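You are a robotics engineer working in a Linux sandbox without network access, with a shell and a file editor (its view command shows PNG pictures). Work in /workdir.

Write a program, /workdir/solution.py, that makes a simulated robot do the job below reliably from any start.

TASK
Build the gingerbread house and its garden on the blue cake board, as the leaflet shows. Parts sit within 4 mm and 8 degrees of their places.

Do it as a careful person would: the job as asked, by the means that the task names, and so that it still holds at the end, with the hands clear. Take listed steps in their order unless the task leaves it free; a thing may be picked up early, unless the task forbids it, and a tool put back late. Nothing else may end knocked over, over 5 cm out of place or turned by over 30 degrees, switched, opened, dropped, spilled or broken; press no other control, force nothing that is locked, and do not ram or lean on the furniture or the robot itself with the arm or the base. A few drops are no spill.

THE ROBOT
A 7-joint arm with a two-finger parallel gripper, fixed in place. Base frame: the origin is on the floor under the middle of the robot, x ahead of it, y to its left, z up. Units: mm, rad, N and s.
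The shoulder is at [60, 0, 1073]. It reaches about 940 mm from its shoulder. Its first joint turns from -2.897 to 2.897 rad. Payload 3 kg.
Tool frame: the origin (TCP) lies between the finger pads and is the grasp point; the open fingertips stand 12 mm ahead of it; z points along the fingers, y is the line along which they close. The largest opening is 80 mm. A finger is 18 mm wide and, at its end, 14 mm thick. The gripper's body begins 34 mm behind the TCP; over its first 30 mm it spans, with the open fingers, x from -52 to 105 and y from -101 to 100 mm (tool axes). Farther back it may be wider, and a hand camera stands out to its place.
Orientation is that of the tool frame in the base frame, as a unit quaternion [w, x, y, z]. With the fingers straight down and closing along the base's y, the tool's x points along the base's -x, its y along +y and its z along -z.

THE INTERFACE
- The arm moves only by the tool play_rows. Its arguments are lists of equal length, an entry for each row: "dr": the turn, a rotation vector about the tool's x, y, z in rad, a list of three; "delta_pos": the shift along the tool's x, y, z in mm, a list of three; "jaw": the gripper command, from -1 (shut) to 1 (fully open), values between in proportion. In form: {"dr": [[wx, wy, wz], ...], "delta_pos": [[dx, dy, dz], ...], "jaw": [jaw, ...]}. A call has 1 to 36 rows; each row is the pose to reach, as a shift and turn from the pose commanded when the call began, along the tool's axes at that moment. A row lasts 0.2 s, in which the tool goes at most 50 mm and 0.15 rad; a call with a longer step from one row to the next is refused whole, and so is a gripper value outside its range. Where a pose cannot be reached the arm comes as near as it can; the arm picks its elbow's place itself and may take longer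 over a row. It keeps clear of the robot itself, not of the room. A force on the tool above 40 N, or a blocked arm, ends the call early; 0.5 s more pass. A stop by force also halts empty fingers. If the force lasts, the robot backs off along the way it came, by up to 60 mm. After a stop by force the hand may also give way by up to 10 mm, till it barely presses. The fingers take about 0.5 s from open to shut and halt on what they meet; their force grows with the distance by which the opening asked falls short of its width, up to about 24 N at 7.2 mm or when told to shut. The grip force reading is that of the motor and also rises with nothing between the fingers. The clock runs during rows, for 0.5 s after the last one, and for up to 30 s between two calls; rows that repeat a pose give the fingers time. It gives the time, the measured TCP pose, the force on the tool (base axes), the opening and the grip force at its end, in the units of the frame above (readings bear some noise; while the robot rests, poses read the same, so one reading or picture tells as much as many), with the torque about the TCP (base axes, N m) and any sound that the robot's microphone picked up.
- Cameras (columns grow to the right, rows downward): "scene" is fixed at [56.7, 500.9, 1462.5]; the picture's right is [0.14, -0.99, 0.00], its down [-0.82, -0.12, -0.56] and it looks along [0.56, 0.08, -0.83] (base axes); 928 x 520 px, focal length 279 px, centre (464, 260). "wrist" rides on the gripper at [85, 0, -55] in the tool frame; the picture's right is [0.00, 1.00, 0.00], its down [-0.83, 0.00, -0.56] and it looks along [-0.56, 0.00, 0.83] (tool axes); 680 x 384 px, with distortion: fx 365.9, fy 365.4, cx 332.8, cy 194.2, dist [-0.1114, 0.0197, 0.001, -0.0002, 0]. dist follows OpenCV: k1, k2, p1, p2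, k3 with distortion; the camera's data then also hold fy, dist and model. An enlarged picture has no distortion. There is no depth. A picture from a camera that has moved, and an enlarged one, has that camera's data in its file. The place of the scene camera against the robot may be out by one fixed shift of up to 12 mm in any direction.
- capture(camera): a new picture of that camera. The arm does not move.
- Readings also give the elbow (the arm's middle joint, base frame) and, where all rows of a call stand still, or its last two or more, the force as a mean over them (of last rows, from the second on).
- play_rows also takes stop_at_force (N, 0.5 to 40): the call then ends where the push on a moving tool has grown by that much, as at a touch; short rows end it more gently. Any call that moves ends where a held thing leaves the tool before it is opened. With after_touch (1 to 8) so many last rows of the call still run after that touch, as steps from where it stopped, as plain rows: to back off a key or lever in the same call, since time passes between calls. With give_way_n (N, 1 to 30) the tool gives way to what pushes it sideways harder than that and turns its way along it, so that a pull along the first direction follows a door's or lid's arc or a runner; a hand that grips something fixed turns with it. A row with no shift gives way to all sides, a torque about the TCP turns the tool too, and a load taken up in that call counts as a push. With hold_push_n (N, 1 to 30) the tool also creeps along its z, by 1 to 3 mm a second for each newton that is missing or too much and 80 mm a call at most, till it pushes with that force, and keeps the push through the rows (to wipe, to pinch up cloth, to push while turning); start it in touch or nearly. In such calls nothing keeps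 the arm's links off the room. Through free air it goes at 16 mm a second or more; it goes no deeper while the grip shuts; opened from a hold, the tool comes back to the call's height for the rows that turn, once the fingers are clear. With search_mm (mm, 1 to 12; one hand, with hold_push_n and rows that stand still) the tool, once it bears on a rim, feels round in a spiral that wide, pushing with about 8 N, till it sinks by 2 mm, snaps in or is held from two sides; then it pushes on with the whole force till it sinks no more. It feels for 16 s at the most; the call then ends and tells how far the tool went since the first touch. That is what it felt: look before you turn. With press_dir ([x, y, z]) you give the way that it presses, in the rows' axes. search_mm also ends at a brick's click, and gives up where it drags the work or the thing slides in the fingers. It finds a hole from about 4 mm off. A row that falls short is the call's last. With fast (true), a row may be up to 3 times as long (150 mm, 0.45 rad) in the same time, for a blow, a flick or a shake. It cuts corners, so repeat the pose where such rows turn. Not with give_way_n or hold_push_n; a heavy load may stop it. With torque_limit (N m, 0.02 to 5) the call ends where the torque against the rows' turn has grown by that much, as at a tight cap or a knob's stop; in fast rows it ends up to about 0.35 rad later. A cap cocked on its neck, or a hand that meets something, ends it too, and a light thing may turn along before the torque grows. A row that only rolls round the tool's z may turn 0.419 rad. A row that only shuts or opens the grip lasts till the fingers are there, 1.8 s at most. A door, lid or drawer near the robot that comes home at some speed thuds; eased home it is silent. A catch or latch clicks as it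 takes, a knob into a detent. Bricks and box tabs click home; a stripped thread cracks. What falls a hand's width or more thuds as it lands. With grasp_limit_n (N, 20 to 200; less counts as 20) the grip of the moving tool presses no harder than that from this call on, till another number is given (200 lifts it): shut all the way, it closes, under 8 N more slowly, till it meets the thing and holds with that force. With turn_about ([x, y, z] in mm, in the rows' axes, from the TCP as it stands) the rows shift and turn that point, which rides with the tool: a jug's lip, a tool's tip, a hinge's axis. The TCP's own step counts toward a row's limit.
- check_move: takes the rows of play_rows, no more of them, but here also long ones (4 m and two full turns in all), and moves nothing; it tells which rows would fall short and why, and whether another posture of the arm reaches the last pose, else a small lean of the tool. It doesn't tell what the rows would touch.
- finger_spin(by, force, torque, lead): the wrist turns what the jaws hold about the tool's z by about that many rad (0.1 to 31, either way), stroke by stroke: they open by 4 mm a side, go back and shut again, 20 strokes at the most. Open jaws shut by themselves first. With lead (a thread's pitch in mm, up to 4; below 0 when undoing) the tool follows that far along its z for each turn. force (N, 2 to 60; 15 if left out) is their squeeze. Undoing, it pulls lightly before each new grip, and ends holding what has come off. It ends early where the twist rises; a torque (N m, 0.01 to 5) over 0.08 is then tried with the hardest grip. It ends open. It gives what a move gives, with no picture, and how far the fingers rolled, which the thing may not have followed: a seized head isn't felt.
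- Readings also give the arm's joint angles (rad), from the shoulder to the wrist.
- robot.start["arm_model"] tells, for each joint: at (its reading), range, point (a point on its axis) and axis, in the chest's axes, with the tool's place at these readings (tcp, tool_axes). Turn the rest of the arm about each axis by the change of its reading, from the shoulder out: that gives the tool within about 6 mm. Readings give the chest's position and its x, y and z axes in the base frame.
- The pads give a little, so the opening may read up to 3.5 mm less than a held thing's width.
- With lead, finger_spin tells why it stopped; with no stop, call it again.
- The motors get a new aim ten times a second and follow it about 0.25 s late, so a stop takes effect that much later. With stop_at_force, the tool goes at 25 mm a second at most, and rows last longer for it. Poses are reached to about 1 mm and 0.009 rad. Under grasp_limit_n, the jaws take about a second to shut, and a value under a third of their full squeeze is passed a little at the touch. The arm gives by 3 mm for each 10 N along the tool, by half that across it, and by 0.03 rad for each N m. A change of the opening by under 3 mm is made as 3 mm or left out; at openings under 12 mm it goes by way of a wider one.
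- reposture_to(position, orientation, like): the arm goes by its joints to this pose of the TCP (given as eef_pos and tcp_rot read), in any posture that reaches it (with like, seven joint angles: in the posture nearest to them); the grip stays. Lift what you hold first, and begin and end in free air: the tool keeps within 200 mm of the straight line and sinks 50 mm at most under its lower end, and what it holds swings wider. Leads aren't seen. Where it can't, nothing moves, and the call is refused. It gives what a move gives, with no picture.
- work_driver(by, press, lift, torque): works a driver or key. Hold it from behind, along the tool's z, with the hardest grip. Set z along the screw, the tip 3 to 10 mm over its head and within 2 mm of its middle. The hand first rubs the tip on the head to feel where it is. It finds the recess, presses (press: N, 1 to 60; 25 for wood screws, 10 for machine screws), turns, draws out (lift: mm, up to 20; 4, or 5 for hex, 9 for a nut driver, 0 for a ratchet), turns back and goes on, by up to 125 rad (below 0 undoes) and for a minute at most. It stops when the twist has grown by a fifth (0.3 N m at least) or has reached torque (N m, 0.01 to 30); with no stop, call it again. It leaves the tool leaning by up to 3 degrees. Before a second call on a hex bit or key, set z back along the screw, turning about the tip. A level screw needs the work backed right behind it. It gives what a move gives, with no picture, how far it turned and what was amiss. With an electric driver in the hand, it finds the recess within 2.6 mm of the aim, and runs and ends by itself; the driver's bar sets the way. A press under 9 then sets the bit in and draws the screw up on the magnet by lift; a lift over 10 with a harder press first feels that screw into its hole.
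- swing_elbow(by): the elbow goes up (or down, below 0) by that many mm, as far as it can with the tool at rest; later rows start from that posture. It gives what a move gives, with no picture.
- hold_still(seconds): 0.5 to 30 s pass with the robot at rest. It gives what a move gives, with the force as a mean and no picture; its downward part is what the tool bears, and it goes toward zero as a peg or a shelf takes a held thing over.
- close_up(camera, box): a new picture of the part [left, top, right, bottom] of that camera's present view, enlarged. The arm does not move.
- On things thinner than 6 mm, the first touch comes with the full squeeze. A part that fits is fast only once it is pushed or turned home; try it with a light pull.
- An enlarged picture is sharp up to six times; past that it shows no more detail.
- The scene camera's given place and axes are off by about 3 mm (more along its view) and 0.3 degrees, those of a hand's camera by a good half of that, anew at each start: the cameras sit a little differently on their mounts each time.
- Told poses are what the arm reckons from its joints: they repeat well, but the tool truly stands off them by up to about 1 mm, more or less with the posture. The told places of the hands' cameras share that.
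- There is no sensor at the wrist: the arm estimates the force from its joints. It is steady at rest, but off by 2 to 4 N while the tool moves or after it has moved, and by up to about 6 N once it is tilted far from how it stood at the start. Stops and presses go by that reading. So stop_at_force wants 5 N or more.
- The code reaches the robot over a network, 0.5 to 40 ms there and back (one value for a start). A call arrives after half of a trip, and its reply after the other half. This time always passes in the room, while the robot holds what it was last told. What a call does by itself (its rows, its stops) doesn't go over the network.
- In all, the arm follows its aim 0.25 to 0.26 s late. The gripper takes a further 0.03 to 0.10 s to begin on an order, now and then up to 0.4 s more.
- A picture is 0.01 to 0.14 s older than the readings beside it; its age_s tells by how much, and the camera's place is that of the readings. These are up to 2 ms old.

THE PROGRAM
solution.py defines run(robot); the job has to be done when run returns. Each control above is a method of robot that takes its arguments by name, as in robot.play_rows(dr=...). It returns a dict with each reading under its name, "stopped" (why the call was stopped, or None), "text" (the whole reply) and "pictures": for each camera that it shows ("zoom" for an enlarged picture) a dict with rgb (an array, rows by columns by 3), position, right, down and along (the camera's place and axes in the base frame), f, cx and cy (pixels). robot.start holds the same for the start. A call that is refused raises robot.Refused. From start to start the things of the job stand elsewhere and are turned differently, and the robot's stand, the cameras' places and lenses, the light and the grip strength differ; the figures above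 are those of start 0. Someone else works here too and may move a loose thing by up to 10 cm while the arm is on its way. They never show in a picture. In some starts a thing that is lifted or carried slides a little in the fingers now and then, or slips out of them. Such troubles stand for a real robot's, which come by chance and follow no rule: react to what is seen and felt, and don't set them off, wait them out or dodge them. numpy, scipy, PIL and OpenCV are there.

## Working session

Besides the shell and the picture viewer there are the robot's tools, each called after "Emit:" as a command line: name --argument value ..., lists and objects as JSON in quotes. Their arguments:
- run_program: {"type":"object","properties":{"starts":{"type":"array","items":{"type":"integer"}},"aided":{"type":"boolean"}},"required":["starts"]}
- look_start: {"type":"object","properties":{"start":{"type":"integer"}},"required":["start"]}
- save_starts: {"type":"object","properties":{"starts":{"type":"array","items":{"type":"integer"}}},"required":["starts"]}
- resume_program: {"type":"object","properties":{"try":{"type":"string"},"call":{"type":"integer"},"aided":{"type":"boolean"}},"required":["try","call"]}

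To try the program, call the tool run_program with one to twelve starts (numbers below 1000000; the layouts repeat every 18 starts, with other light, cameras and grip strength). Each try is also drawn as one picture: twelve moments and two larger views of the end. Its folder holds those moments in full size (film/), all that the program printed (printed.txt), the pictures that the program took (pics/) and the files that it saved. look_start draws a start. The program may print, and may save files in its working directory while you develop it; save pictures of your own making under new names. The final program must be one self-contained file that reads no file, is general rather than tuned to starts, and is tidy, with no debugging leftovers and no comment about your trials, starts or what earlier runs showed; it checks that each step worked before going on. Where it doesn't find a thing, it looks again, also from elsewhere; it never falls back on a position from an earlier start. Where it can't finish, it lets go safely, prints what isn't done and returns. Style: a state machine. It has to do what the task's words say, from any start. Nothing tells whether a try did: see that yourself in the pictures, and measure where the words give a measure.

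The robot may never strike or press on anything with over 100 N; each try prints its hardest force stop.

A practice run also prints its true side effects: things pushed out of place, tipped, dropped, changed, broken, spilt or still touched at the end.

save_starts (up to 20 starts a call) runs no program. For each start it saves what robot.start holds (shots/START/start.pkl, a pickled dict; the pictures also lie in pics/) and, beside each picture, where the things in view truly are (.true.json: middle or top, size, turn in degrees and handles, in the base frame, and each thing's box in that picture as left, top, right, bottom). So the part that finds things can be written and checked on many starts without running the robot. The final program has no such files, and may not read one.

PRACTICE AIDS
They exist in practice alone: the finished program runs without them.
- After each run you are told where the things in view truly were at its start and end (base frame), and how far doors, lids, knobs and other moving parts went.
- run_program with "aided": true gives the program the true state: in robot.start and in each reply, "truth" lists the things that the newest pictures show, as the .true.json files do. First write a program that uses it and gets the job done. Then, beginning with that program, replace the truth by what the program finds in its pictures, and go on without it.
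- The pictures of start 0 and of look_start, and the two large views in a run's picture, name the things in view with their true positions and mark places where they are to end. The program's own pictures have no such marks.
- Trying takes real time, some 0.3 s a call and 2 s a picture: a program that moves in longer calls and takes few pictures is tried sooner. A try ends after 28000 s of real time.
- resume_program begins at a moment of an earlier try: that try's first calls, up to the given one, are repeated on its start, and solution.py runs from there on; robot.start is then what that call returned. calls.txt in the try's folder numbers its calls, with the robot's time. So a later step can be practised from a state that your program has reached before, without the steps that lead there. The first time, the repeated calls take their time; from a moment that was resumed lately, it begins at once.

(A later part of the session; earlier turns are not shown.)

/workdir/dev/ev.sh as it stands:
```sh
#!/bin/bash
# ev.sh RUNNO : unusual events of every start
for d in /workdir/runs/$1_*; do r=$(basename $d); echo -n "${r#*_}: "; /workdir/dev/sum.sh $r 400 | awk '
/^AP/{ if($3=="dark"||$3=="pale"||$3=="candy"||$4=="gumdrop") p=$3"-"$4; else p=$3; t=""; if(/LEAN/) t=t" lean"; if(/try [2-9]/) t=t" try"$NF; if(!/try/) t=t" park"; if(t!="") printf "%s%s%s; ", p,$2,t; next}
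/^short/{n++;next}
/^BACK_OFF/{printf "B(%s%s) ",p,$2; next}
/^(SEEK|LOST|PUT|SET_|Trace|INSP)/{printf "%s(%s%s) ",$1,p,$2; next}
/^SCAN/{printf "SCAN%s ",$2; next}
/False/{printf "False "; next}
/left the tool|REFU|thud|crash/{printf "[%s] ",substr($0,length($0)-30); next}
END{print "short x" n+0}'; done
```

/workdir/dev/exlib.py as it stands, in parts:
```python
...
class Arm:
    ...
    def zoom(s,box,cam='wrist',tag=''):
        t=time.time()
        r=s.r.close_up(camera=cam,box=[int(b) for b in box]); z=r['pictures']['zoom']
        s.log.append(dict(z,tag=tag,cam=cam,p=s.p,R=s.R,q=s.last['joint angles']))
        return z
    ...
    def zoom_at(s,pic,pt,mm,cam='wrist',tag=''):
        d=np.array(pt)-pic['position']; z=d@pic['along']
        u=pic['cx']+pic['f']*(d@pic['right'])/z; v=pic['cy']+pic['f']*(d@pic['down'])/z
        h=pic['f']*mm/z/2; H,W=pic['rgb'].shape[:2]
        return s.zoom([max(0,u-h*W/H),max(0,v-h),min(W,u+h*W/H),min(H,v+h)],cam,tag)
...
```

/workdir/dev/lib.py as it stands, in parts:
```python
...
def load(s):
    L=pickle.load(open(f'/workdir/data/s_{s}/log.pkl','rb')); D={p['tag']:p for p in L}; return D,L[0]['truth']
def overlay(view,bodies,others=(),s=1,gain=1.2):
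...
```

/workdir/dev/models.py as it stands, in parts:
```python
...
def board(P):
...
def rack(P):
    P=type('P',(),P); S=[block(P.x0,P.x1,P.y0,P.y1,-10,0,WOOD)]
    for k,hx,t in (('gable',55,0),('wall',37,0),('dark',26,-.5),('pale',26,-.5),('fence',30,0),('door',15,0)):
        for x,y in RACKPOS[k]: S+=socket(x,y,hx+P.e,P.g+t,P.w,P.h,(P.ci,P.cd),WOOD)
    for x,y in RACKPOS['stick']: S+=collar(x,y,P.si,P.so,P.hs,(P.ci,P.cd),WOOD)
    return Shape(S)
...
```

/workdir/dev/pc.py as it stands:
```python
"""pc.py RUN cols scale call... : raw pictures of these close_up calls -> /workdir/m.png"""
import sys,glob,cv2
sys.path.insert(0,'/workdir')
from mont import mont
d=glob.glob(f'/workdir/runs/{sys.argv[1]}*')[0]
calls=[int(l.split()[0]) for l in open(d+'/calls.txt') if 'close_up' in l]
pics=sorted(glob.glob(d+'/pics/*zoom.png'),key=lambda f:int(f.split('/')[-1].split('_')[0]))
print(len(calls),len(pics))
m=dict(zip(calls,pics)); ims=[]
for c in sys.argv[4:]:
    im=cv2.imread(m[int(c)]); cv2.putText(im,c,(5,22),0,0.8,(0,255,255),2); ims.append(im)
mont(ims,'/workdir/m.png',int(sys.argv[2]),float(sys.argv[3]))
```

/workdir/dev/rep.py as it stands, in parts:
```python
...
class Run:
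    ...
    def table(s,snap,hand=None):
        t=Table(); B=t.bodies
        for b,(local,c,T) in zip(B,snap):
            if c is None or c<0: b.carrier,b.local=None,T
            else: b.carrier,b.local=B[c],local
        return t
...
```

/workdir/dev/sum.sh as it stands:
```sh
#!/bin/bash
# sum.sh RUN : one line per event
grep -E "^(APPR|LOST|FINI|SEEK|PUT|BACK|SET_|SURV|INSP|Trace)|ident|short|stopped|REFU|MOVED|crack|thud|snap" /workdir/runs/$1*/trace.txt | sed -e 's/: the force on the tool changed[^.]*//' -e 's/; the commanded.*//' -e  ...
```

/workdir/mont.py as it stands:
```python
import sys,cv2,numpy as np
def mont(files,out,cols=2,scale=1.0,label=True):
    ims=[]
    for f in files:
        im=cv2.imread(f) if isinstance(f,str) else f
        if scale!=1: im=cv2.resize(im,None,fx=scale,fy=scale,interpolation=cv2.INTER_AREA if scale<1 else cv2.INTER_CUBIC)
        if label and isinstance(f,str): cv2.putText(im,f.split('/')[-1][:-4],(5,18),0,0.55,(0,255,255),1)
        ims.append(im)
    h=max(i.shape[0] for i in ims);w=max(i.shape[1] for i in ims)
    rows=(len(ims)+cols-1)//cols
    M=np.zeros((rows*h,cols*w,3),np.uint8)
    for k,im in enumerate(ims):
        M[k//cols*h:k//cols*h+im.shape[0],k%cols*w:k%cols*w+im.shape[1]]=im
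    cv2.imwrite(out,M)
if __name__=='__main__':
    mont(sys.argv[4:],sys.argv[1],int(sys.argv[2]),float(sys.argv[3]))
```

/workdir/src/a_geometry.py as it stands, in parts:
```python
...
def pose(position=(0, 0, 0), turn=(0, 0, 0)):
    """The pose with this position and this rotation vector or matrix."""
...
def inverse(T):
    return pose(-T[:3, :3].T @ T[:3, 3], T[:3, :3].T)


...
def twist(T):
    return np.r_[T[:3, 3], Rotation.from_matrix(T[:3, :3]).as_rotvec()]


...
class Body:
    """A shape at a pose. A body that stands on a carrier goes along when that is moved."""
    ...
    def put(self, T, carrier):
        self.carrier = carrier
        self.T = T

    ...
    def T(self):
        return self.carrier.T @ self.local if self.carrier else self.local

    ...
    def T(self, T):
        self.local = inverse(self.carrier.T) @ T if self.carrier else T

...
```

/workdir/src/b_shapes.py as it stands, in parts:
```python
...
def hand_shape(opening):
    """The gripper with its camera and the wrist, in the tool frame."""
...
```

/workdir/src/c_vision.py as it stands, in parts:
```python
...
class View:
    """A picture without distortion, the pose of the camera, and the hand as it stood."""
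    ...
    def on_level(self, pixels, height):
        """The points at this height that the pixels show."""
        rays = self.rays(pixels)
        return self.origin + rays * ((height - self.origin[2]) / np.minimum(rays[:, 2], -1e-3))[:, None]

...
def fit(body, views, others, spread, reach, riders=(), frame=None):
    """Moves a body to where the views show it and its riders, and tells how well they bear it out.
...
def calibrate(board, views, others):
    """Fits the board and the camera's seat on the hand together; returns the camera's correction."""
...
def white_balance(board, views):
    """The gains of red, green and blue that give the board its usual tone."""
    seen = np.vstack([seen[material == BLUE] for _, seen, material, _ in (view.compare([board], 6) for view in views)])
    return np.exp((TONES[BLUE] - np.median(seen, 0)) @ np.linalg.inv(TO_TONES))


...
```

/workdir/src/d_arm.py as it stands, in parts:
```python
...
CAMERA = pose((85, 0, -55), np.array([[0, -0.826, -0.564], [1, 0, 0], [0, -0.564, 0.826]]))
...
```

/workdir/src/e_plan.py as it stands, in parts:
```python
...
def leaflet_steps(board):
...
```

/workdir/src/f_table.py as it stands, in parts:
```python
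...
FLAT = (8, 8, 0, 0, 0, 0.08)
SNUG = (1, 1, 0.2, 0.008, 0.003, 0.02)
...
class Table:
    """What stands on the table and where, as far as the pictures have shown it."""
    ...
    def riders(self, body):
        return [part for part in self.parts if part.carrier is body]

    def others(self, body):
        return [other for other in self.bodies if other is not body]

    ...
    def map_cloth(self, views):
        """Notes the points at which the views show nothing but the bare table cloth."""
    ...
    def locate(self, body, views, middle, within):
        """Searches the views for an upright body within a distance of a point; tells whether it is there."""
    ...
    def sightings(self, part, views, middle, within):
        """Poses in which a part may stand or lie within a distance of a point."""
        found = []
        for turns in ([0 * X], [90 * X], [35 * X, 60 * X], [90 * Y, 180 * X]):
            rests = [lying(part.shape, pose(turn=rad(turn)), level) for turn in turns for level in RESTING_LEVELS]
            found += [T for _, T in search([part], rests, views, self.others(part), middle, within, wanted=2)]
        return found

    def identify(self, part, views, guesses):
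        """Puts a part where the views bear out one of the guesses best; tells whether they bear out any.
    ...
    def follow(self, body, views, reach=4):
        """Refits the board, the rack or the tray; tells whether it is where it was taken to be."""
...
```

View /workdir/runs/040_start202/film.png

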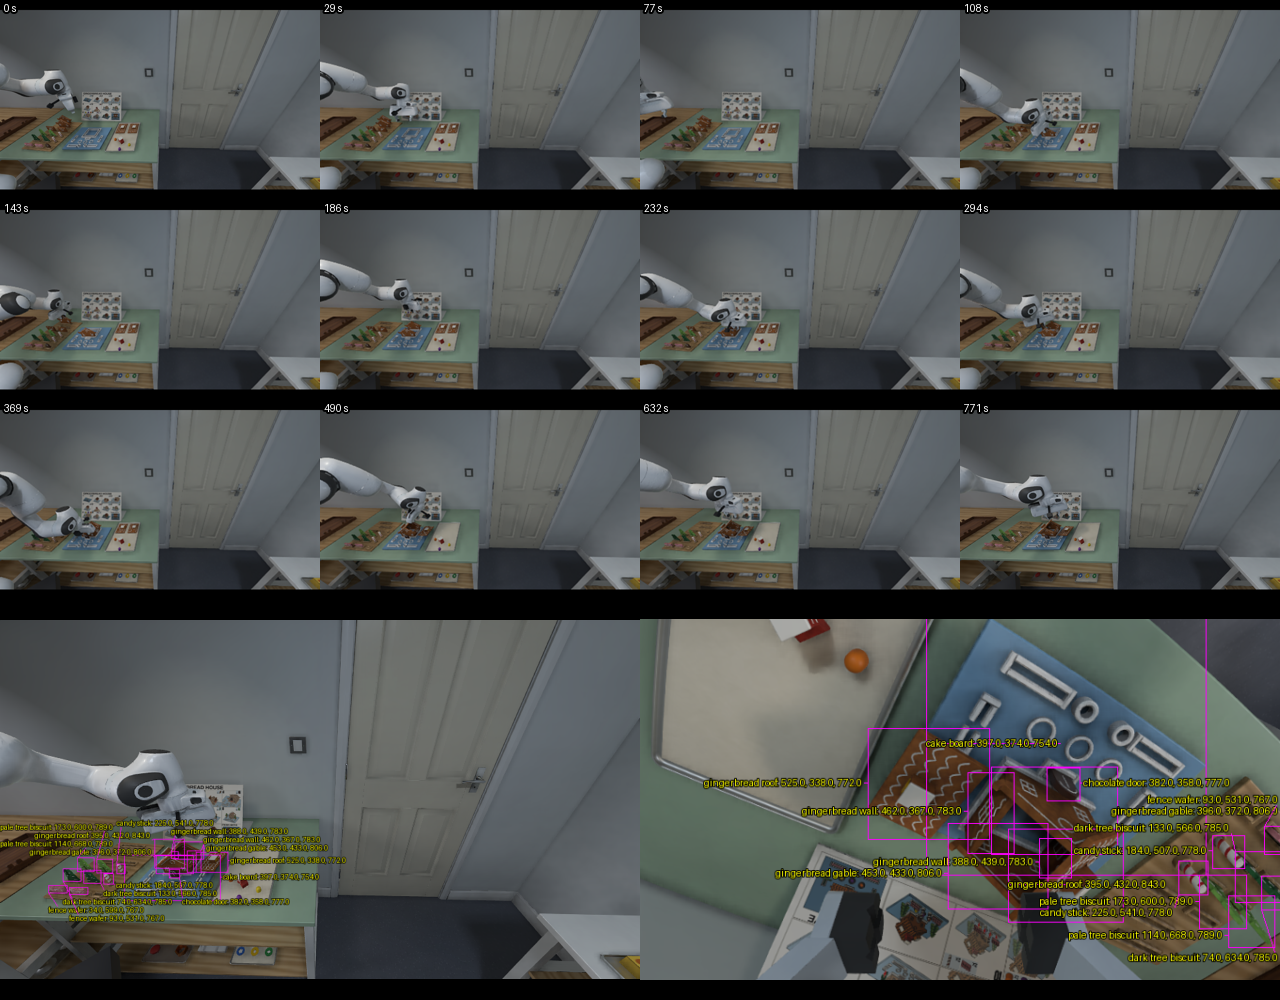

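```bash
cd /workdir; cat dev/dry.py; cat dev/rep.py; cat dev/sub.py; cat dev/cases2.py; cat dev/idt.py; python3 dev/pc.py 040_start208 3 0.62 837 847 851 857 861 873 884 888 902 911 915 920 929 974 983
```

```text
"""dry.py first last starts... : offline plans for steps first..last"""
from rep import *
SRC={**{s:'025_start%d'%s for s in (0,4,6,8,9,10,14,15)},**{s:'024_start%d'%s for s in (1,2,3,5,7)},**{s:'027_start%d'%s for s in (11,12,13,16,17)}}
def first_table(s):
    f=f'/workdir/data/snap_{s}.pkl'
    if not os.path.exists(f):
        L=pickle.load(open(f'/workdir/runs/{SRC[s]}/log.pkl','rb')); S=[e for e in L if e[0]=='state' and e[1] in('choose','_exp')]
        pickle.dump(S[0][3]['snap'],open(f,'wb'))
    return Run.table(None,pickle.load(open(f,'rb')))
def descr(p):
    pk,pl=p.pick(),p.place()
    return '%s t%.0f/%.0f z%.0f s%.0f/%.0f b%.1f/%.1f o%.0f/%.0f%s'%(p.part.name[:3],np.degrees(np.arccos(min(1,-pk[2,2]))),np.degrees(np.arccos(min(1,-pl[2,2]))),apply(p.grip.pose@PADS,[0,0,0])[2],max(posture(pk)[0],posture(p.pick(HOVER))[0]),posture(pl)[0],posture(pk)[1],posture(pl)[1],p.pick_opening-p.grip.width,p.place_opening-p.grip.width,(' L%.0f'%np.degrees(twist(p.grip.tipped)[3]) if p.grip.span>p.grip.width else '')+' w%g'%p.grip.width)
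def ok(p): return strain(p.pick(HOVER))<np.inf and strain(p.place(HOVER))<np.inf
class J(Job):
    def __init__(s,t): s.table=t
    def first_workable(s,c): return next((p for p in itertools.islice(c,60) if ok(p)),None)
if __name__=='__main__':
  a,b=int(sys.argv[1]),int(sys.argv[2])
  for s in map(int,sys.argv[3:] or range(18)):
    t=first_table(s); steps=leaflet_steps(t.board); out=[]; t0=time.time(); used=[]; j=J(t)
    for k,step in enumerate(steps[:b+1]):
        n=0
        while any(not x.part for x in step) and n<8:
            n+=1; seats=[x for x in step if not x.part]; parts=[p for p in t.parts if p not in used and p.name in [x.name for x in seats]]
            if k<a:
                seat=seats[0]; p=next(p for p in parts if p.name==seat.name); p.put(seat.T,t.board); seat.part=p; used.append(p); continue
            q=next(filter(None,map(j.first_workable,j.ways(parts,seats))),None)
            if not q: out.append('NONE '+seats[0].name); break
            q.part.put(q.seated,None if q.seat.base is TABLE else q.seat.base)
            if q.seat in seats: q.seat.part=q.part; used.append(q.part)
            else: out.append('PARK '+descr(q)+' at r%.0f'%radius(q.part.centre))
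    print(s,'; '.join(out),'%.0fs'%(time.time()-t0),flush=True)
from lib import *
import json,os
from PIL import Image
class Run:
    def __init__(s,run):
        s.dir=glob.glob(f'/workdir/runs/{run}*')[0] if not os.path.isdir(run) else run
        s.L=pickle.load(open(s.dir+'/log.pkl','rb')); s.V={e[1]:e for e in s.L if e[0]=='view'}; s.C={e[1]:e for e in s.L if e[0]=='call'}
        s.F=[e for e in s.L if e[0]=='fit']; s.S=[e for e in s.L if e[0]=='state']
        s.files=dict(zip(sorted(s.V),sorted(glob.glob(s.dir+'/pics/*_zoom.png'),key=lambda f:int(os.path.basename(f).split('_')[0]))[-len(s.V):]))
    def view(s,i):
        e=s.V[i]; f=s.files[i]; p=json.load(open(f[:-3]+'json')); p['rgb']=np.array(Image.open(f).convert('RGB'))
        v=View(p,Body(hand_shape(round(e[6])),e[5]),gains=e[7]); v.T=e[2]; v.id=i; return v
    def table(s,snap,hand=None):
        t=Table(); B=t.bodies
        for b,(local,c,T) in zip(B,snap):
            if c is None or c<0: b.carrier,b.local=None,T
            else: b.carrier,b.local=B[c],local
        return t
    def after(s,i):
        f=[e for e in s.F if max(e[3])==i or i in e[3][-2:]]
        return s.table(f[-1][9] if f else s.V[i][9])
if __name__=='__main__':
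    # rep.py RUN cols scale ids... (prefix r = raw)
    r=Run(sys.argv[1]); ims=[]
    for a in sys.argv[4:]:
        i=int(a.lstrip('r')); v=r.view(i); t=r.after(i)
        im=np.clip(v.rgb[:,:,::-1]*1.2,0,255).astype(np.uint8) if a[0]=='r' else overlay(v,[b for b in t.bodies[1:] if b.found],[TABLE])
        cv2.putText(im,str(i),(5,18),0,0.55,(0,255,255),1); ims.append(im)
    mont(ims,'/workdir/m.png',int(sys.argv[2]),float(sys.argv[3]))
def sub(p,a,b,n=1):
    p='/workdir/src/'+p+('' if p.endswith('.py') else '.py'); s=open(p).read(); assert s.count(a)>=1,(p,a); assert n is None or s.count(a)==n,(p,a,s.count(a)); open(p,'w').write(s.replace(a,b))
from cases import *
from dry import descr, ok
class J(Job):
    def __init__(s,t): s.table=t
    def first_workable(s,c): return next((p for p in itertools.islice(c,60) if ok(p)),None)
sel=sys.argv[2:]
for n,(s,call,t,p,S) in enumerate(cases()):
    if n%2!=int(sys.argv[1]) and not sel or sel and f'{s}:{call}' not in sel: continue
    seats=[x for x in S if x.name==p.name and not x.part]; out=[]; j=J(t); t0=time.time(); w=where(t,p)
    if p.name=='pale tree': seats=[x for x in seats if x.mate.part]
    for k in range(4):
        q=next(filter(None,map(j.first_workable,j.ways([p],seats))),None)
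        if not q: out.append('NONE'); break
        kind='SEAT' if q.seat in seats else 'slot' if q.seat.base is t.rack else 'bed%.0f'%np.degrees(np.arccos(q.seated[2,2]))
        out.append(kind+('' if q.part is p else '('+q.part.name+')')+' '+descr(q).split()[1]+' r%.0f w%.0f d%.1f'%(radius(q.seated[:3,3]),q.grip.width,5/(q.grip.cost-4) if q.part.fallen else 0)); 
        if kind=='SEAT': break
        q.part.put(q.seated if q.seated[2,2]<0.8 else levelled(q.seated,apply(q.seated,q.part.shape.corners)[:,2].min()),None if q.seat.base is TABLE else q.seat.base)
    print(s,call,'%-6s'%p.name[:6],w,'|',' > '.join(out),'%.0fs'%(time.time()-t0),flush=True)
from rep import *
def test(run,ids,idx=None,rad_=None):
    r=Run(run); V=[r.view(i) for i in ids]; t=r.table(r.V[ids[-1]][9]); st=[s for s in r.S if s[2]<=ids[0]][-1]; p=t.parts[st[3]['plan']['part']]
    t0=time.time(); g=[p.T]+t.sightings(p,V,p.centre,rad_ or p.shape.radius+30); t1=time.time()
    ok=t.identify(p,V,g); s=fit(p,V,t.bodies,SNUG,2)
    print(run,ids,p.name,ok,'%.2f'%s,np.round(p.centre,1),'tilt %.0f'%np.degrees(np.arccos(p.T[2,2])),'%.0fs %.0fs'%(t1-t0,time.time()-t1),flush=True)
    return [overlay(v,[p],t.others(p)) for v in V]
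if __name__=='__main__':
    test('036_start103',[632,635,639],rad_=220)
    ims=test('036_start103',[643,647])+test('036_start103',[587,591])+test('036_start103',[669,673])
    mont(ims,'/workdir/m.png',3,0.7)
312 312Traceback (most recent call last):
  File "/workdir/dev/pc.py", line 11, in <module>
    im=cv2.imread(m[int(c)]); cv2.putText(im,c,(5,22),0,0.8,(0,255,255),2); ims.append(im)
                  ~^^^^^^^^
KeyError: 911
```

View /workdir/m.png

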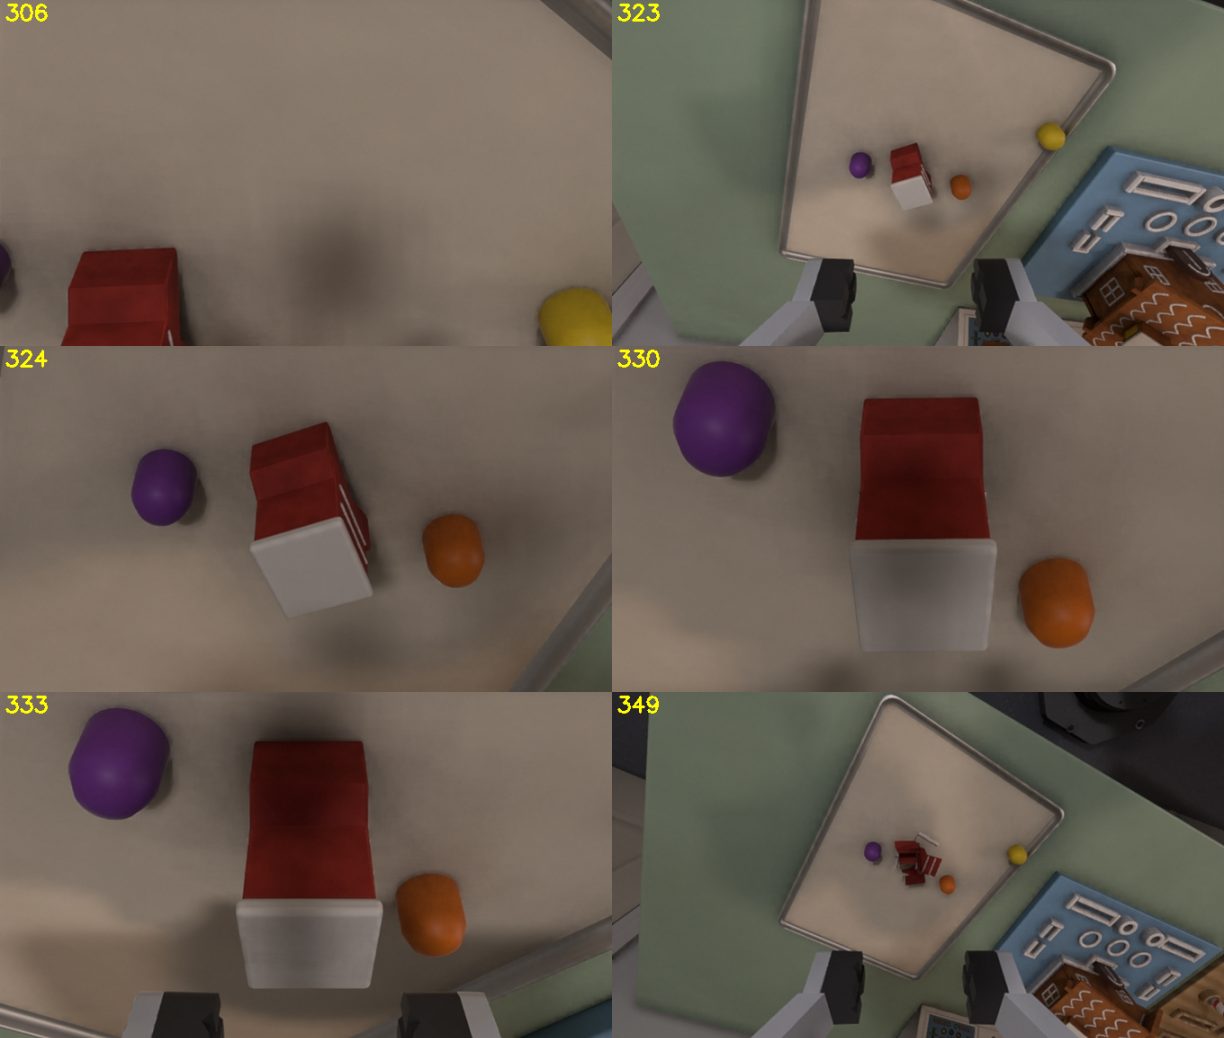

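```bash
cd /workdir; python3 dev/pc.py 040_start208 3 0.62 837 848 852 858 861 873 885 888 902 913 917 920 930 974 984
```

```text
312 312
```

View /workdir/m.png

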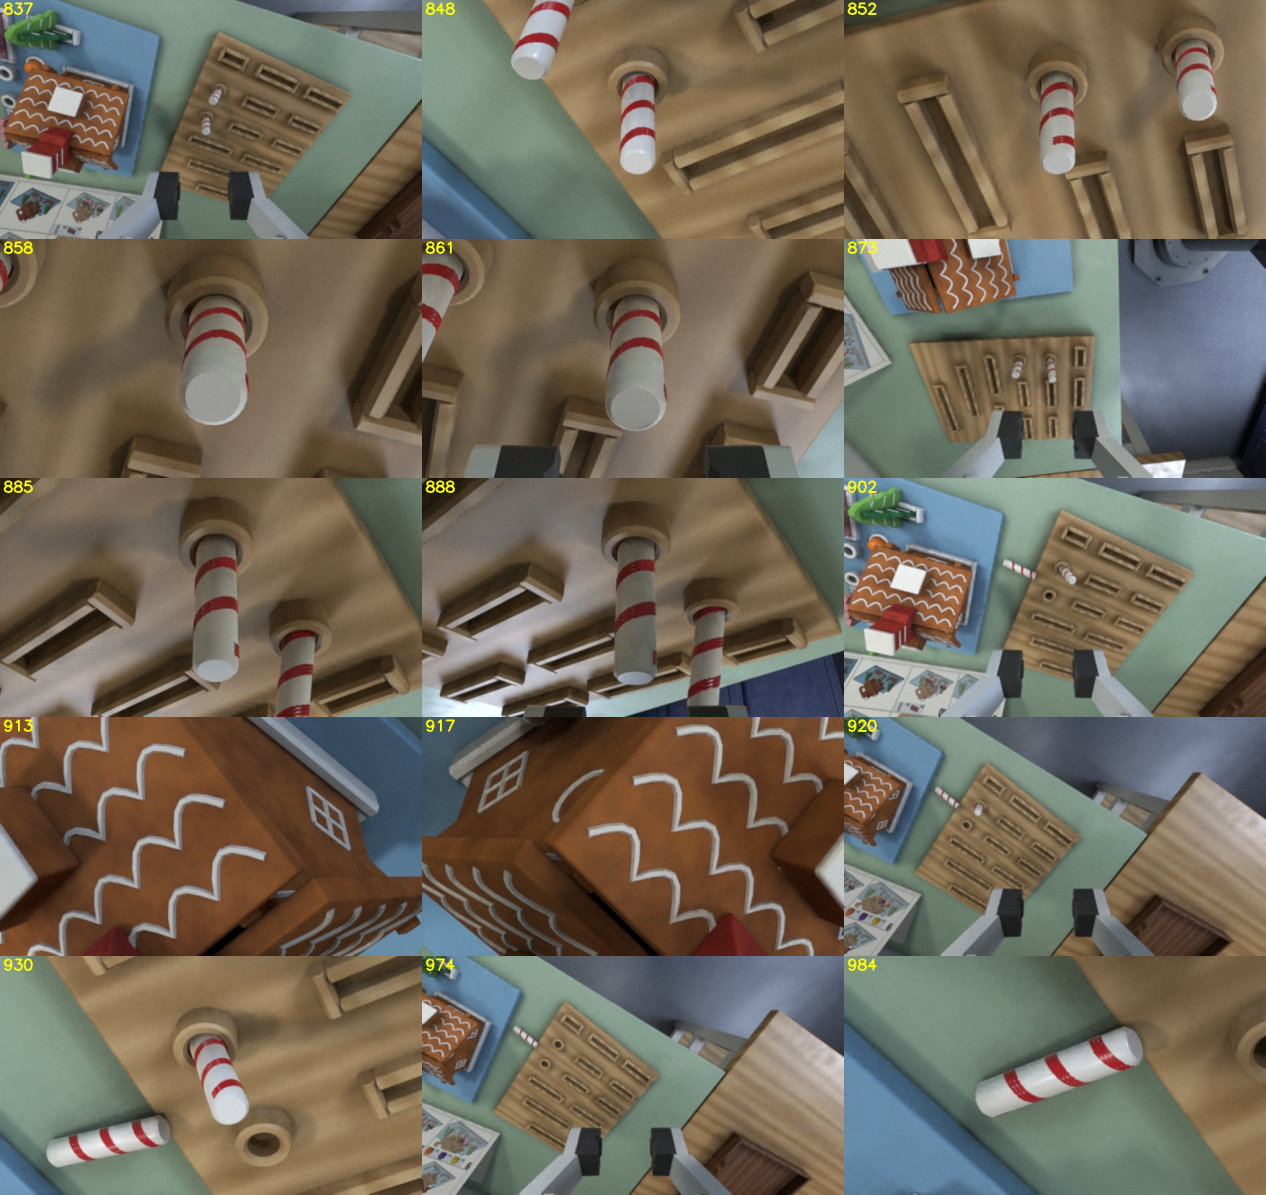

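```bash
cd /workdir; awk '$1>818 && $1<838' runs/040_start208/calls.txt | awk '{printf "%s:%s:%s ", $1,$2,substr($4,1,2)}'; cp solution.py /tmp/final_040.py; cat > solution.py <<'E'
def run(robot):
    print({k: v for k, v in robot.start.items() if k in ('width', 'grasp_force', 'stopped', 'force', 'eef_pos', 'heard', 'time_s')})
    r = robot.close_up(camera='wrist', box=[170, 150, 510, 384])
    print([(t['name'], t['centre'], t.get('tilt')) for t in r.get('truth', []) if 'stick' in t['name']])
    r = robot.hold_still(seconds=1)
    print(r['width'], r['grasp_force'])
E
```

```text
819:1248.7:cl 820:1248.8:ch 821:1254.5:pl 822:1254.5:cl 823:1254.5:cl 824:1268.1:ch 825:1269.2:pl 826:1269.2:ch 827:1274.0:pl 828:1274.9:sw 829:1274.9:cl 830:1274.9:cl 831:1276.6:pl 832:1276.6:cl 833:1276.6:cl 834:1276.7:ch 835:1280.4:pl 836:1284.1:pl 837:1284.2:cl 
```

Emit:
resume_program --try "040_start208" --call 865 --aided true

```text
start 208: the program ran to its end; ended at 1338 s after 2 calls; force stops 0; side effects: none; picture: runs/041_start208/film.png
truly, at the start (base frame, mm): cake board middle [568.0, 442.0, 754.0], turned 42.0 degrees; gingerbread gable middle [435.0, 695.0, 802.0], turned -53.0 degrees; gingerbread wall middle [347.0, 723.0, 779.0], turned -53.0 degrees; gingerbread roof middle [819.0, 305.0, 757.0], turned -46.0 degrees; dark tree biscuit middle [248.0, 679.0, 785.0], turned -53.0 degrees; pale tree biscuit middle [290.0, 711.0, 789.0], turned -53.0 degrees; fence wafer middle [205.0, 647.0, 767.0], turned -53.0 degrees; candy stick middle [349.0, 545.0, 778.0], turned -53.0 degrees; gingerbread gable middle [453.0, 758.0, 802.0], turned -53.0 degrees; gingerbread wall middle [414.0, 634.0, 779.0], turned -53.0 degrees; gingerbread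 roof middle [895.0, 226.0, 757.0], turned -46.0 degrees; dark tree biscuit middle [302.0, 607.0, 785.0], turned -53.0 degrees; pale tree biscuit middle [344.0, 639.0, 789.0], turned -53.0 degrees; fence wafer middle [259.0, 575.0, 767.0], turned -53.0 degrees; candy stick middle [391.0, 577.0, 778.0], turned -53.0 degrees; chocolate door middle [306.0, 513.0, 773.0], turned -53.0 degrees
truly, at the end (base frame, mm): cake board middle [568.0, 442.0, 754.0], turned 42.0 degrees; gingerbread gable middle [513.0, 503.0, 806.0], turned -138.0 degrees; gingerbread roof middle [509.0, 445.0, 844.0], turned -137.0 degrees; dark tree biscuit middle [665.0, 495.0, 789.0], turned -48.0 degrees; pale tree biscuit middle [507.0, 352.0, 793.0], turned 40.0 degrees; fence wafer middle [571.0, 321.0, 771.0], turned -138.0 degrees; candy stick middle [344.0, 548.0, 779.0], turned -111.0 degrees; gingerbread gable middle [569.0, 440.0, 806.0], turned -138.0 degrees; gingerbread wall middle [503.0, 438.0, 783.0], turned -48.0 degrees; gingerbread roof middle [572.0, 500.0, 843.0], turned 42.0 degrees; dark tree biscuit middle [506.0, 352.0, 789.0], turned 132.0 degrees; pale tree biscuit middle [665.0, 494.0, 793.0], turned 43.0 degrees; fence wafer middle [688.0, 426.0, 771.0], turned -138.0 degrees; candy stick middle [391.0, 577.0, 778.0], turned -53.0 degrees; chocolate door middle [582.0, 426.0, 777.0], turned -138.0 degrees; biscuit chimney middle [540.0, 473.0, 877.0], turned -138.0 degrees
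{'stopped': 'stopped in row 6: the held thing left the tool; the commanded pose is now the measured one', 'time_s': 1336.9, 'eef_pos': [355.7, 539.1, 810.2], 'force': [0.4, 2.5, -0.7], 'width': 9.2, 'grasp_force': 0.0}
[('candy stick', [344.0, 548.0, 779.0], 14), ('candy stick', [391.0, 577.0, 778.0], 0)]
9.2 0.0
```

```bash
cd /workdir; cp /tmp/final_040.py solution.py; cat dev/lib.py; cat > dev/fin.py <<'E'
"""offline views of a run that has no log"""
from rep import *
class Fin:
    def __init__(s,run):
        s.dir=glob.glob(f'/workdir/runs/{run}*')[0]
        calls=[int(l.split()[0]) for l in open(s.dir+'/calls.txt') if 'close_up' in l]
        s.files=dict(zip(calls,sorted(glob.glob(s.dir+'/pics/*zoom.png'),key=lambda f:int(os.path.basename(f).split('_')[0]))))
        s.corr,s.gains=np.eye(4),np.ones(3); s.calls=calls
    def view(s,i,width=40):
        f=s.files[i]; p=json.load(open(f[:-3]+'json')); p['rgb']=np.array(Image.open(f).convert('RGB'))
        v=View(p,None,s.corr,s.gains); v.id=i
        w=next(c for c in s.calls[::-1] if c<=i and json.load(open(s.files[c][:-3]+'json'))['f']<400)
        q=json.load(open(s.files[w][:-3]+'json')); R=Rotation.from_matrix(np.c_[q['right'],q['down'],q['along']]).as_matrix()
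        v.hand=Body(hand_shape(width),pose(q['position'],R)@inverse(CAMERA)); return v
    def start(s):
        f=f'/workdir/data/fin_{os.path.basename(s.dir)}.pkl'; t=Table()
        if not os.path.exists(f):
            c=s.calls[1:]; V=[s.view(c[0],80)]; assert t.locate(t.board,V,V[0].on_level(V[0].middle[None],750)[0],600)
            s.gains=white_balance(t.board,V); V=[s.view(i,80) for i in c[:7]]; m=t.board.centre
            t.locate(t.leaflet,V[:2],m,450); fit(t.board,V[:1]+V[2:5],t.bodies,FLAT,10); s.corr=calibrate(t.board,V[:1]+V[2:5],t.bodies)
            V=[s.view(i,80) for i in c[:7]]; V=V[:1]+V[5:]
            for b in (t.rack,*t.riders(None),t.tray): t.locate(b,V,m,600)
            t.map_cloth(V); B=t.bodies
            pickle.dump((s.corr,s.gains,t.cloth,[(b.local,B.index(b.carrier) if b.carrier else None,b.T) for b in B]),open(f,'wb'))
        s.corr,s.gains,cloth,snap=pickle.load(open(f,'rb')); t=Run.table(None,snap); t.cloth=cloth; return t
def built(t,n):
    S=[x for st in leaflet_steps(t.board) for x in st]; used=[]
    for x in S[:n]:
        p=next(p for p in t.parts if p.name==x.name and p not in used); p.put(x.T,t.board); x.part=p; used.append(p)
    return S
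def st(p): return '%s c%s tilt %.0f dir %s'%(p.name,np.round(p.centre,1),np.degrees(np.arccos(min(p.T[2,2],1))),np.round(p.T[:2,2],2))
E
cat > /tmp/e.py <<'E'
from fin import *
r=Fin('040_start208'); t=r.start(); S=built(t,17); print(twist(r.corr),r.gains,twist(t.rack.T))
P=[p for p in t.parts if p.name=='candy stick']; p=P[0]; print([st(p) for p in P]); ims=[]
V=[r.view(829,26),r.view(830,26)]; print(t.follow(t.rack,V,6)); print(fit(p,V,t.bodies,SNUG,3),st(p)); ims.append(overlay(V[1],[p],t.others(p)))
V=[r.view(832,26),r.view(833,26)]; T=p.T; print(fit(p,V,t.bodies,np.multiply(SNUG,.6),2.5),st(p)); ims.append(overlay(V[1],[p],t.others(p))); p.T=T
V=[r.view(i,26) for i in (837,840,844)]; print(t.identify(p,V,[p.T,*t.sightings(p,V,p.centre,220)]),st(p))
V=[r.view(i,26) for i in (848,852)]; print(t.identify(p,V,[p.T,*t.sightings(p,V,p.centre,60)]),st(p)); ims+=[overlay(v,[p],t.others(p)) for v in V]
V=[r.view(857,26),r.view(858,26)]; print(t.follow(t.rack,V,6)); print(fit(p,V,t.bodies,SNUG,3),st(p)); ims.append(overlay(V[1],[p],t.others(p)))
V=[r.view(860,26),r.view(861,26)];print(fit(p,V,t.bodies,np.multiply(SNUG,.6),2.5),st(p)); ims.append(overlay(V[1],[p],t.others(p)))
mont(ims,'/workdir/m.png',2,0.9)
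E
cd dev; time PYTHONPATH=. python3 /tmp/e.py
```

```text
import sys,pickle,time,glob; sys.path[:0]=['/workdir']
from mont import mont
import importlib.util
def build(files=None):
    fs=sorted(glob.glob('/workdir/src/*.py')) if files is None else files
    return '\n'.join(open(f).read() for f in fs)
for f in sorted(glob.glob('/workdir/src/*.py')): exec(compile(open(f).read(),f,'exec'))
def rT(T): t=twist(T); return np.r_[np.round(t[:3],1),np.round(np.degrees(t[3:]),1)].tolist()
def load(s):
    L=pickle.load(open(f'/workdir/data/s_{s}/log.pkl','rb')); D={p['tag']:p for p in L}; return D,L[0]['truth']
def overlay(view,bodies,others=(),s=1,gain=1.2):
    im=cv2.resize(np.clip(view.rgb[:,:,::-1]*gain,0,255).astype(np.uint8),None,fx=s,fy=s)
    for b in bodies:
        m=Marks(view,b,list(bodies)+list(others),2)
        for i,p in enumerate(m.pixels):
            good=(m.qualities[i]*(np.abs(m.offsets[i])<max(0.6,m.scale[i]))).max()>0.3
            cv2.circle(im,tuple(np.round((p*s-0.5)*16).astype(int)),12,((0,255,0) if m.weights[i]>.5 else (255,255,0)) if good else (0,0,255),-1,cv2.LINE_AA,4)
    return imTraceback (most recent call last):
  File "/tmp/e.py", line 1, in <module>
    from fin import *
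  File "/workdir/dev/fin.py", line 2, in <module>
    from rep import *
  File "/workdir/dev/rep.py", line 1, in <module>
    from lib import *
  File "/workdir/dev/lib.py", line 2, in <module>
    from mont import mont
  File "/workdir/mont.py", line 1, in <module>
    import sys,cv2,numpy as np
ModuleNotFoundError: No module named 'cv2'

real	0m0.052s
user	0m0.038s
sys	0m0.008s
```

View /workdir/m.png

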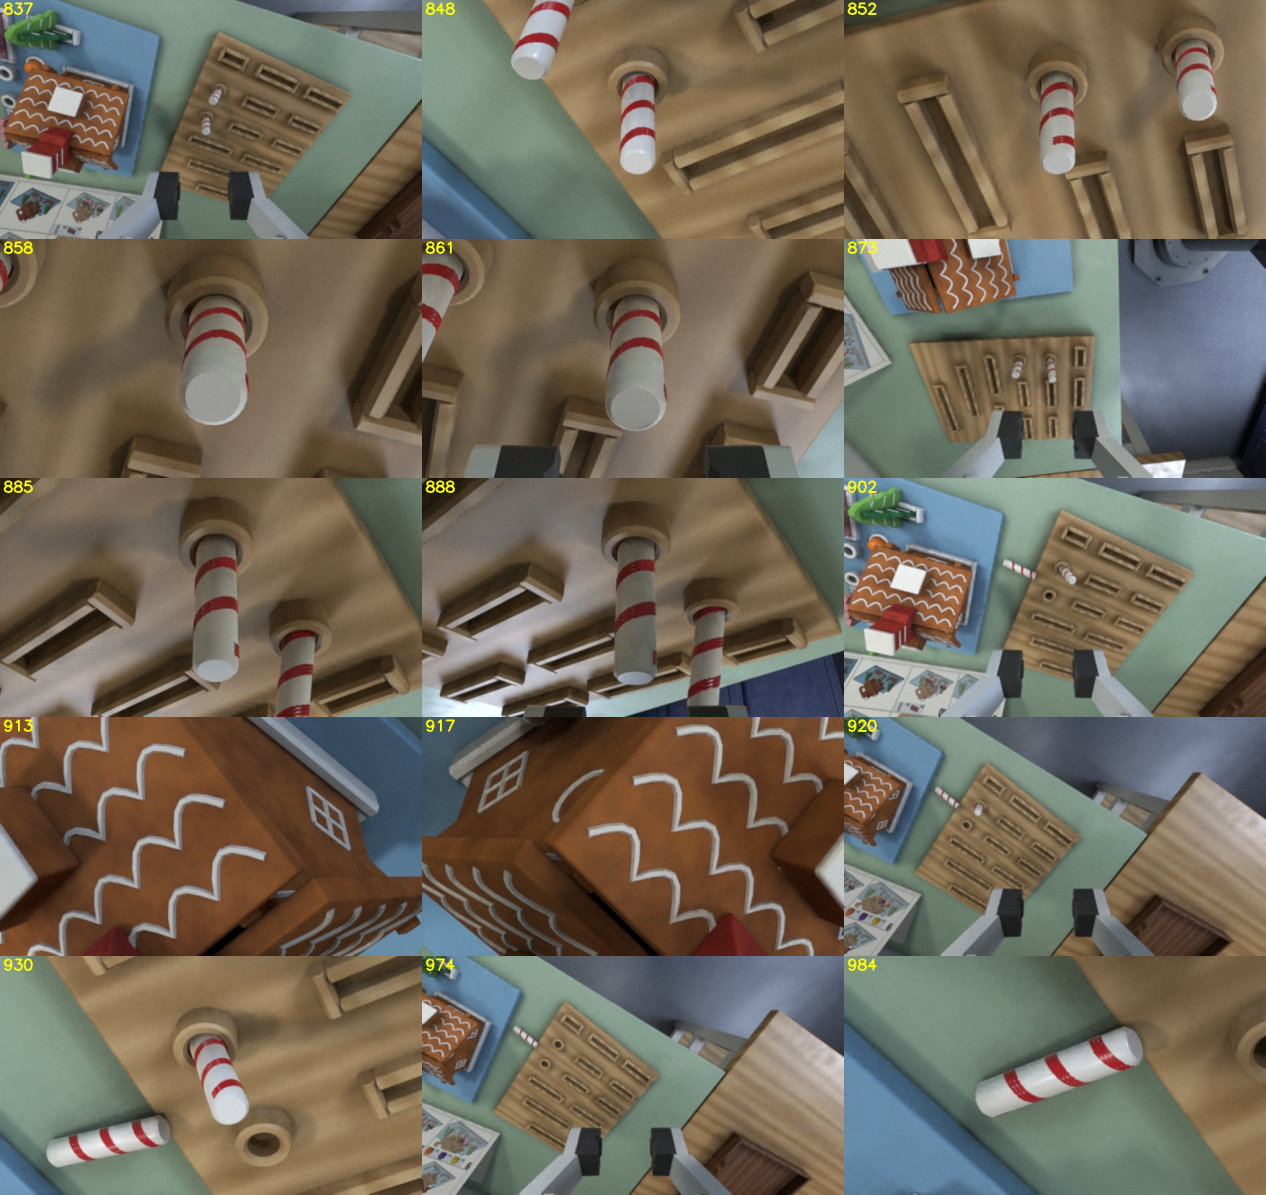

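```bash
cd /workdir/dev; echo $PYTHONPATH; cat > /workdir/py <<'E'
#!/bin/bash
cd /workdir/dev; PYTHONPATH=/workdir/dev:$PYTHONPATH OMP_NUM_THREADS=1 OPENBLAS_NUM_THREADS=1 exec python3 "$@"
E
chmod +x /workdir/py; time /workdir/py /tmp/e.py
```

```text
[ 1.16957050e+00  1.30778838e+00 -4.56185513e+00 -2.37508717e-04
 -1.96337208e-03  3.25437868e-05] [0.74603975 0.73322767 0.73522615] [ 3.05800582e+02  5.12628011e+02  7.50000000e+02  5.09123815e-09
  1.98279512e-10 -9.27119586e-01]
['candy stick c[348.2 544.4 778. ] tilt 0 dir [-0. -0.]', 'candy stick c[390.6 576.2 778. ] tilt 0 dir [-0. -0.]']
False
0.037594884299072165 candy stick c[348.2 544.4 778. ] tilt 0 dir [0. 0.]
0.06388909457895252 candy stick c[348.2 544.7 778. ] tilt 0 dir [0. 0.]
True candy stick c[352.2 541.8 777.7] tilt 13 dir [ 0.18 -0.14]
True candy stick c[352.2 541.9 777.5] tilt 13 dir [ 0.18 -0.14]
True
0.6705573618049566 candy stick c[352.8 541.7 778. ] tilt 13 dir [ 0.18 -0.14]
0.6464800992817887 candy stick c[352.8 541.8 778. ] tilt 13 dir [ 0.18 -0.14]
real	0m50.740s
user	0m50.065s
sys	0m0.476s
```

View /workdir/m.png

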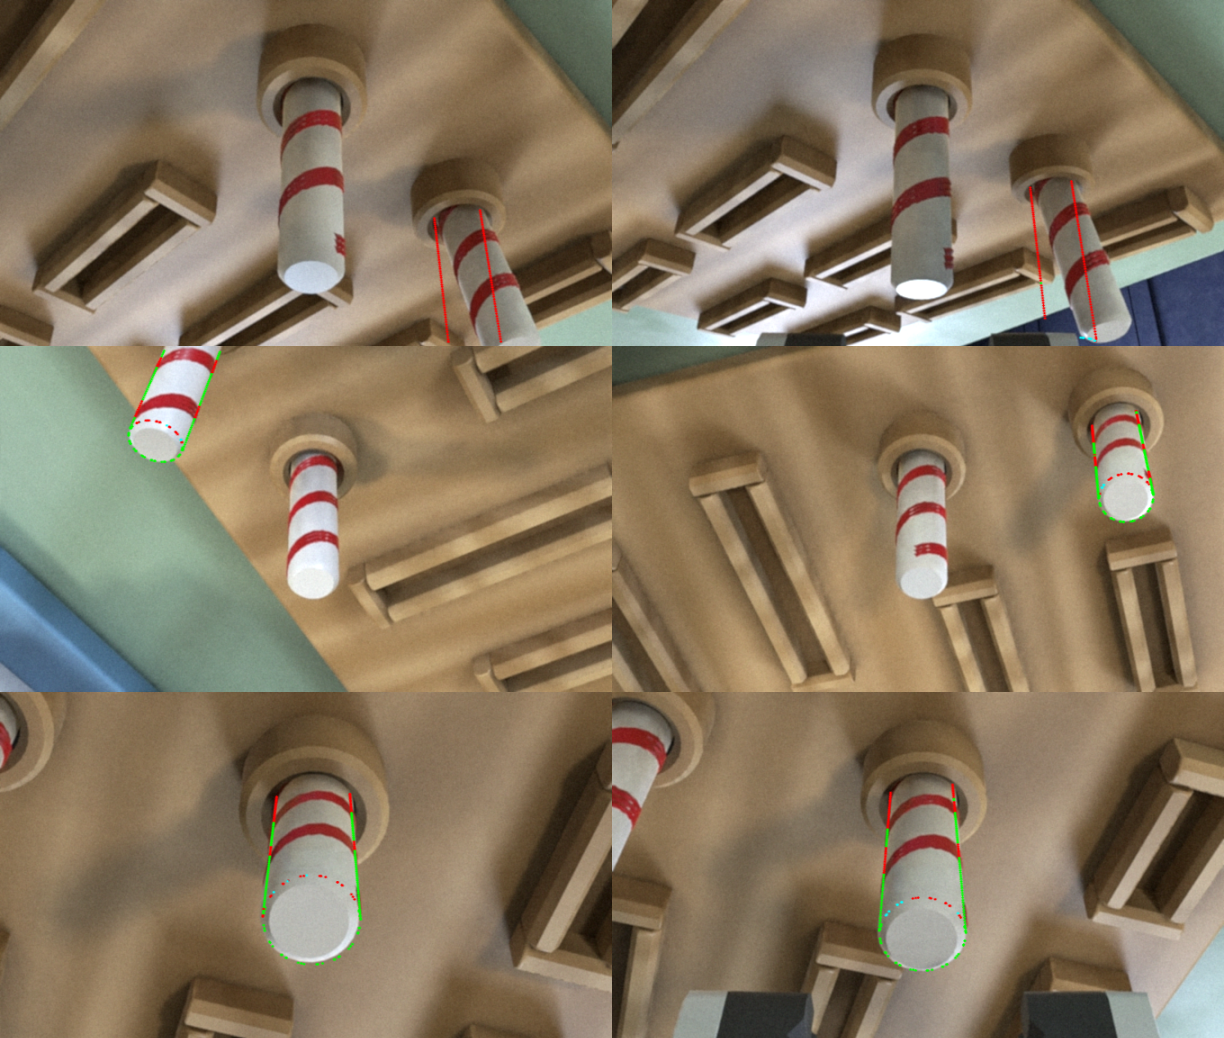

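```bash
cd /workdir; awk '$1>770 && $1<826' runs/040_start208/calls.txt | awk '{printf "%s:%s:%s ", $1,$2,substr($4,1,2)}'; for r in 036 037 038; do dev/ev.sh $r; done 2>&1 | cut -c1-260 | head -70
```

```text
771:1168.9:pl 772:1171.2:pl 773:1171.2:cl 774:1171.2:cl 775:1174.4:pl 776:1176.5:pl 777:1176.6:ch 778:1178.9:pl 779:1178.9:cl 780:1178.9:cl 781:1179.0:ch 782:1182.7:pl 783:1186.2:pl 784:1187.3:sw 785:1187.3:cl 786:1187.3:cl 787:1197.6:ch 788:1199.1:pl 789:1199.2:ch 790:1203.1:pl 791:1207.0:pl 792:1207.0:cl 793:1207.0:cl 794:1208.6:pl 795:1208.6:cl 796:1208.6:cl 797:1211.5:pl 798:1212.9:pl 799:1214.2:pl 800:1215.9:pl 801:1217.4:pl 802:1217.6:ch 803:1219.1:pl 804:1220.4:pl 805:1222.9:pl 806:1223.0:ch 807:1226.5:pl 808:1226.5:cl 809:1226.5:ch 810:1230.6:pl 811:1230.6:cl 812:1230.7:ch 813:1234.4:pl 814:1237.9:pl 815:1237.9:cl 816:1246.4:ch 817:1248.7:pl 818:1248.7:cl 819:1248.7:cl 820:1248.8:ch 821:1254.5:pl 822:1254.5:cl 823:1254.5:cl 824:1268.1:ch 825:1269.2:pl start100: gable@62 lean; B(gable@86) roof@234 lean; roof@275 park; roof@310 try2; SEEK(candy-stick@791) candy-stick@847 try2; short x0
start101: [8: the held thing left the tool] LOST(gable@72) SEEK(gable@74) short x0
start102: short x0
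start103: SEEK(purple-gumdrop@572) False SEEK(orange-gumdrop@628) orange-gumdrop@648 try2; SEEK(orange-gumdrop@654) orange-gumdrop@675 park; SEEK(orange-gumdrop@681) orange-gumdrop@703 park; SEEK(orange-gumdrop@709) orange-gumdrop@732 park; SEEK(orange-gumdrop
start104: LOST(dark-tree@348) SEEK(dark-tree@350) B(dark-tree@397) dark-tree@424 try2; [5: the held thing left the tool] LOST(candy-stick@783) SEEK(candy-stick@785) candy-stick@840 try2; short x0
start105: gable@59 lean; short x0
start106: B(gable@59) B(gable@76) B(gable@86) B(gable@95) B(gable@105) B(gable@118) SEEK(purple-gumdrop@613) SEEK(orange-gumdrop@640) orange-gumdrop@699 try2; purple-gumdrop@738 park; purple-gumdrop@777 try3; short x0
start107: short x0
start108: B(gable@49) B(wall@141) B(pale-tree@508) B(pale-tree@516) short x0
start109: B(pale-tree@487) short x0
start110: SEEK(chimney@301) short x0
start111: SEEK(yellow-gumdrop@598) yellow-gumdrop@618 try2; short x0
start120: [] f[0.4,-0.8,1.5] w12.0 g0 thud] LOST(wall@108) SEEK(wall@110) LOST(wall@148) SEEK(wall@150) LOST(door@192) SEEK(door@194) LOST(roof@236) SEEK(roof@238) roof@294 try2; LOST(roof@312) SEEK(roof@314) roof@333 try3; False SEEK(roof@368) False LOST(chim
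start121: B(gable@76) LOST(wall@118) SEEK(wall@120) wall@180 try2; [ f[-0.4,-1.2,0.3] w11.9 g0 thud] LOST(wall@196) SEEK(wall@198) wall@217 try3; LOST(door@276) SEEK(door@278) LOST(roof@322) SEEK(roof@324) roof@381 try2; LOST(roof@401) SEEK(roof@403) roof@423 
start122: [] f[1.4,2.3,-0.2] w12.4 g0 thud] LOST(wall@116) SEEK(wall@118) wall@179 try2; LOST(wall@195) SEEK(wall@197) wall@216 try3; [] f[0.8,3.5,-0.8] w35.2 g0 thud] LOST(door@281) SEEK(door@283) door@302 try2; LOST(roof@359) SEEK(roof@361) False SEEK(roof@3
start123: gable@59 lean; [f[-1.6,-0.6,-0.6] w12.5 g0 thud] LOST(wall@113) SEEK(wall@115) LOST(wall@149) SEEK(wall@151) wall@170 try2; LOST(door@237) SEEK(door@239) LOST(roof@278) SEEK(roof@280) False LOST(roof@306) SEEK(roof@308) roof@327 try2; False False LOS
start124: LOST(wall@118) SEEK(wall@120) wall@180 try2; [ f[-2.8,0.9,-1.8] w12.6 g0 thud] LOST(wall@198) SEEK(wall@200) LOST(door@240) SEEK(door@242) LOST(roof@289) SEEK(roof@291) [f[-0.4,-0.6,-1.1] w34.7 g0 thud] LOST(roof@328) SEEK(roof@330) roof@349 try2; [5
start125: LOST(gable@70) SEEK(gable@72) gable@91 try2; [.8] f[1.0,0,-1.3] w12.5 g0 thud] LOST(wall@142) SEEK(wall@144) wall@204 try2; [] f[0.2,0.8,-1.0] w11.7 g0 thud] LOST(wall@223) SEEK(wall@225) LOST(door@265) SEEK(door@267) LOST(roof@307) SEEK(roof@309) ro
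start130: SEEK(roof@262) roof@282 try2; short x1
start131: short x0
start132: gable@58 lean; [8: the held thing left the tool] LOST(roof@237) SEEK(roof@239) roof@296 try2; SEEK(purple-gumdrop@637) purple-gumdrop@656 try2; short x0
start133: SEEK(orange-gumdrop@599) orange-gumdrop@620 try2; [4: the held thing left the tool] LOST(candy-stick@835) SEEK(candy-stick@837) candy-stick@856 try2; short x0
start134: short x0
start135: short x0
start136: gable@61 lean; roof@222 lean; roof@277 park; roof@312 try2; short x10
start137: roof@268 lean; short x0
start138: [3: the held thing left the tool] LOST(candy-stick@757) SEEK(candy-stick@759) False short x0
start139: short x0
start140: B(gable@46) B(gable@61) [6: the held thing left the tool] B(pale-tree@526) B(fence@691) short x0
start141: gable@61 lean; short x0
```

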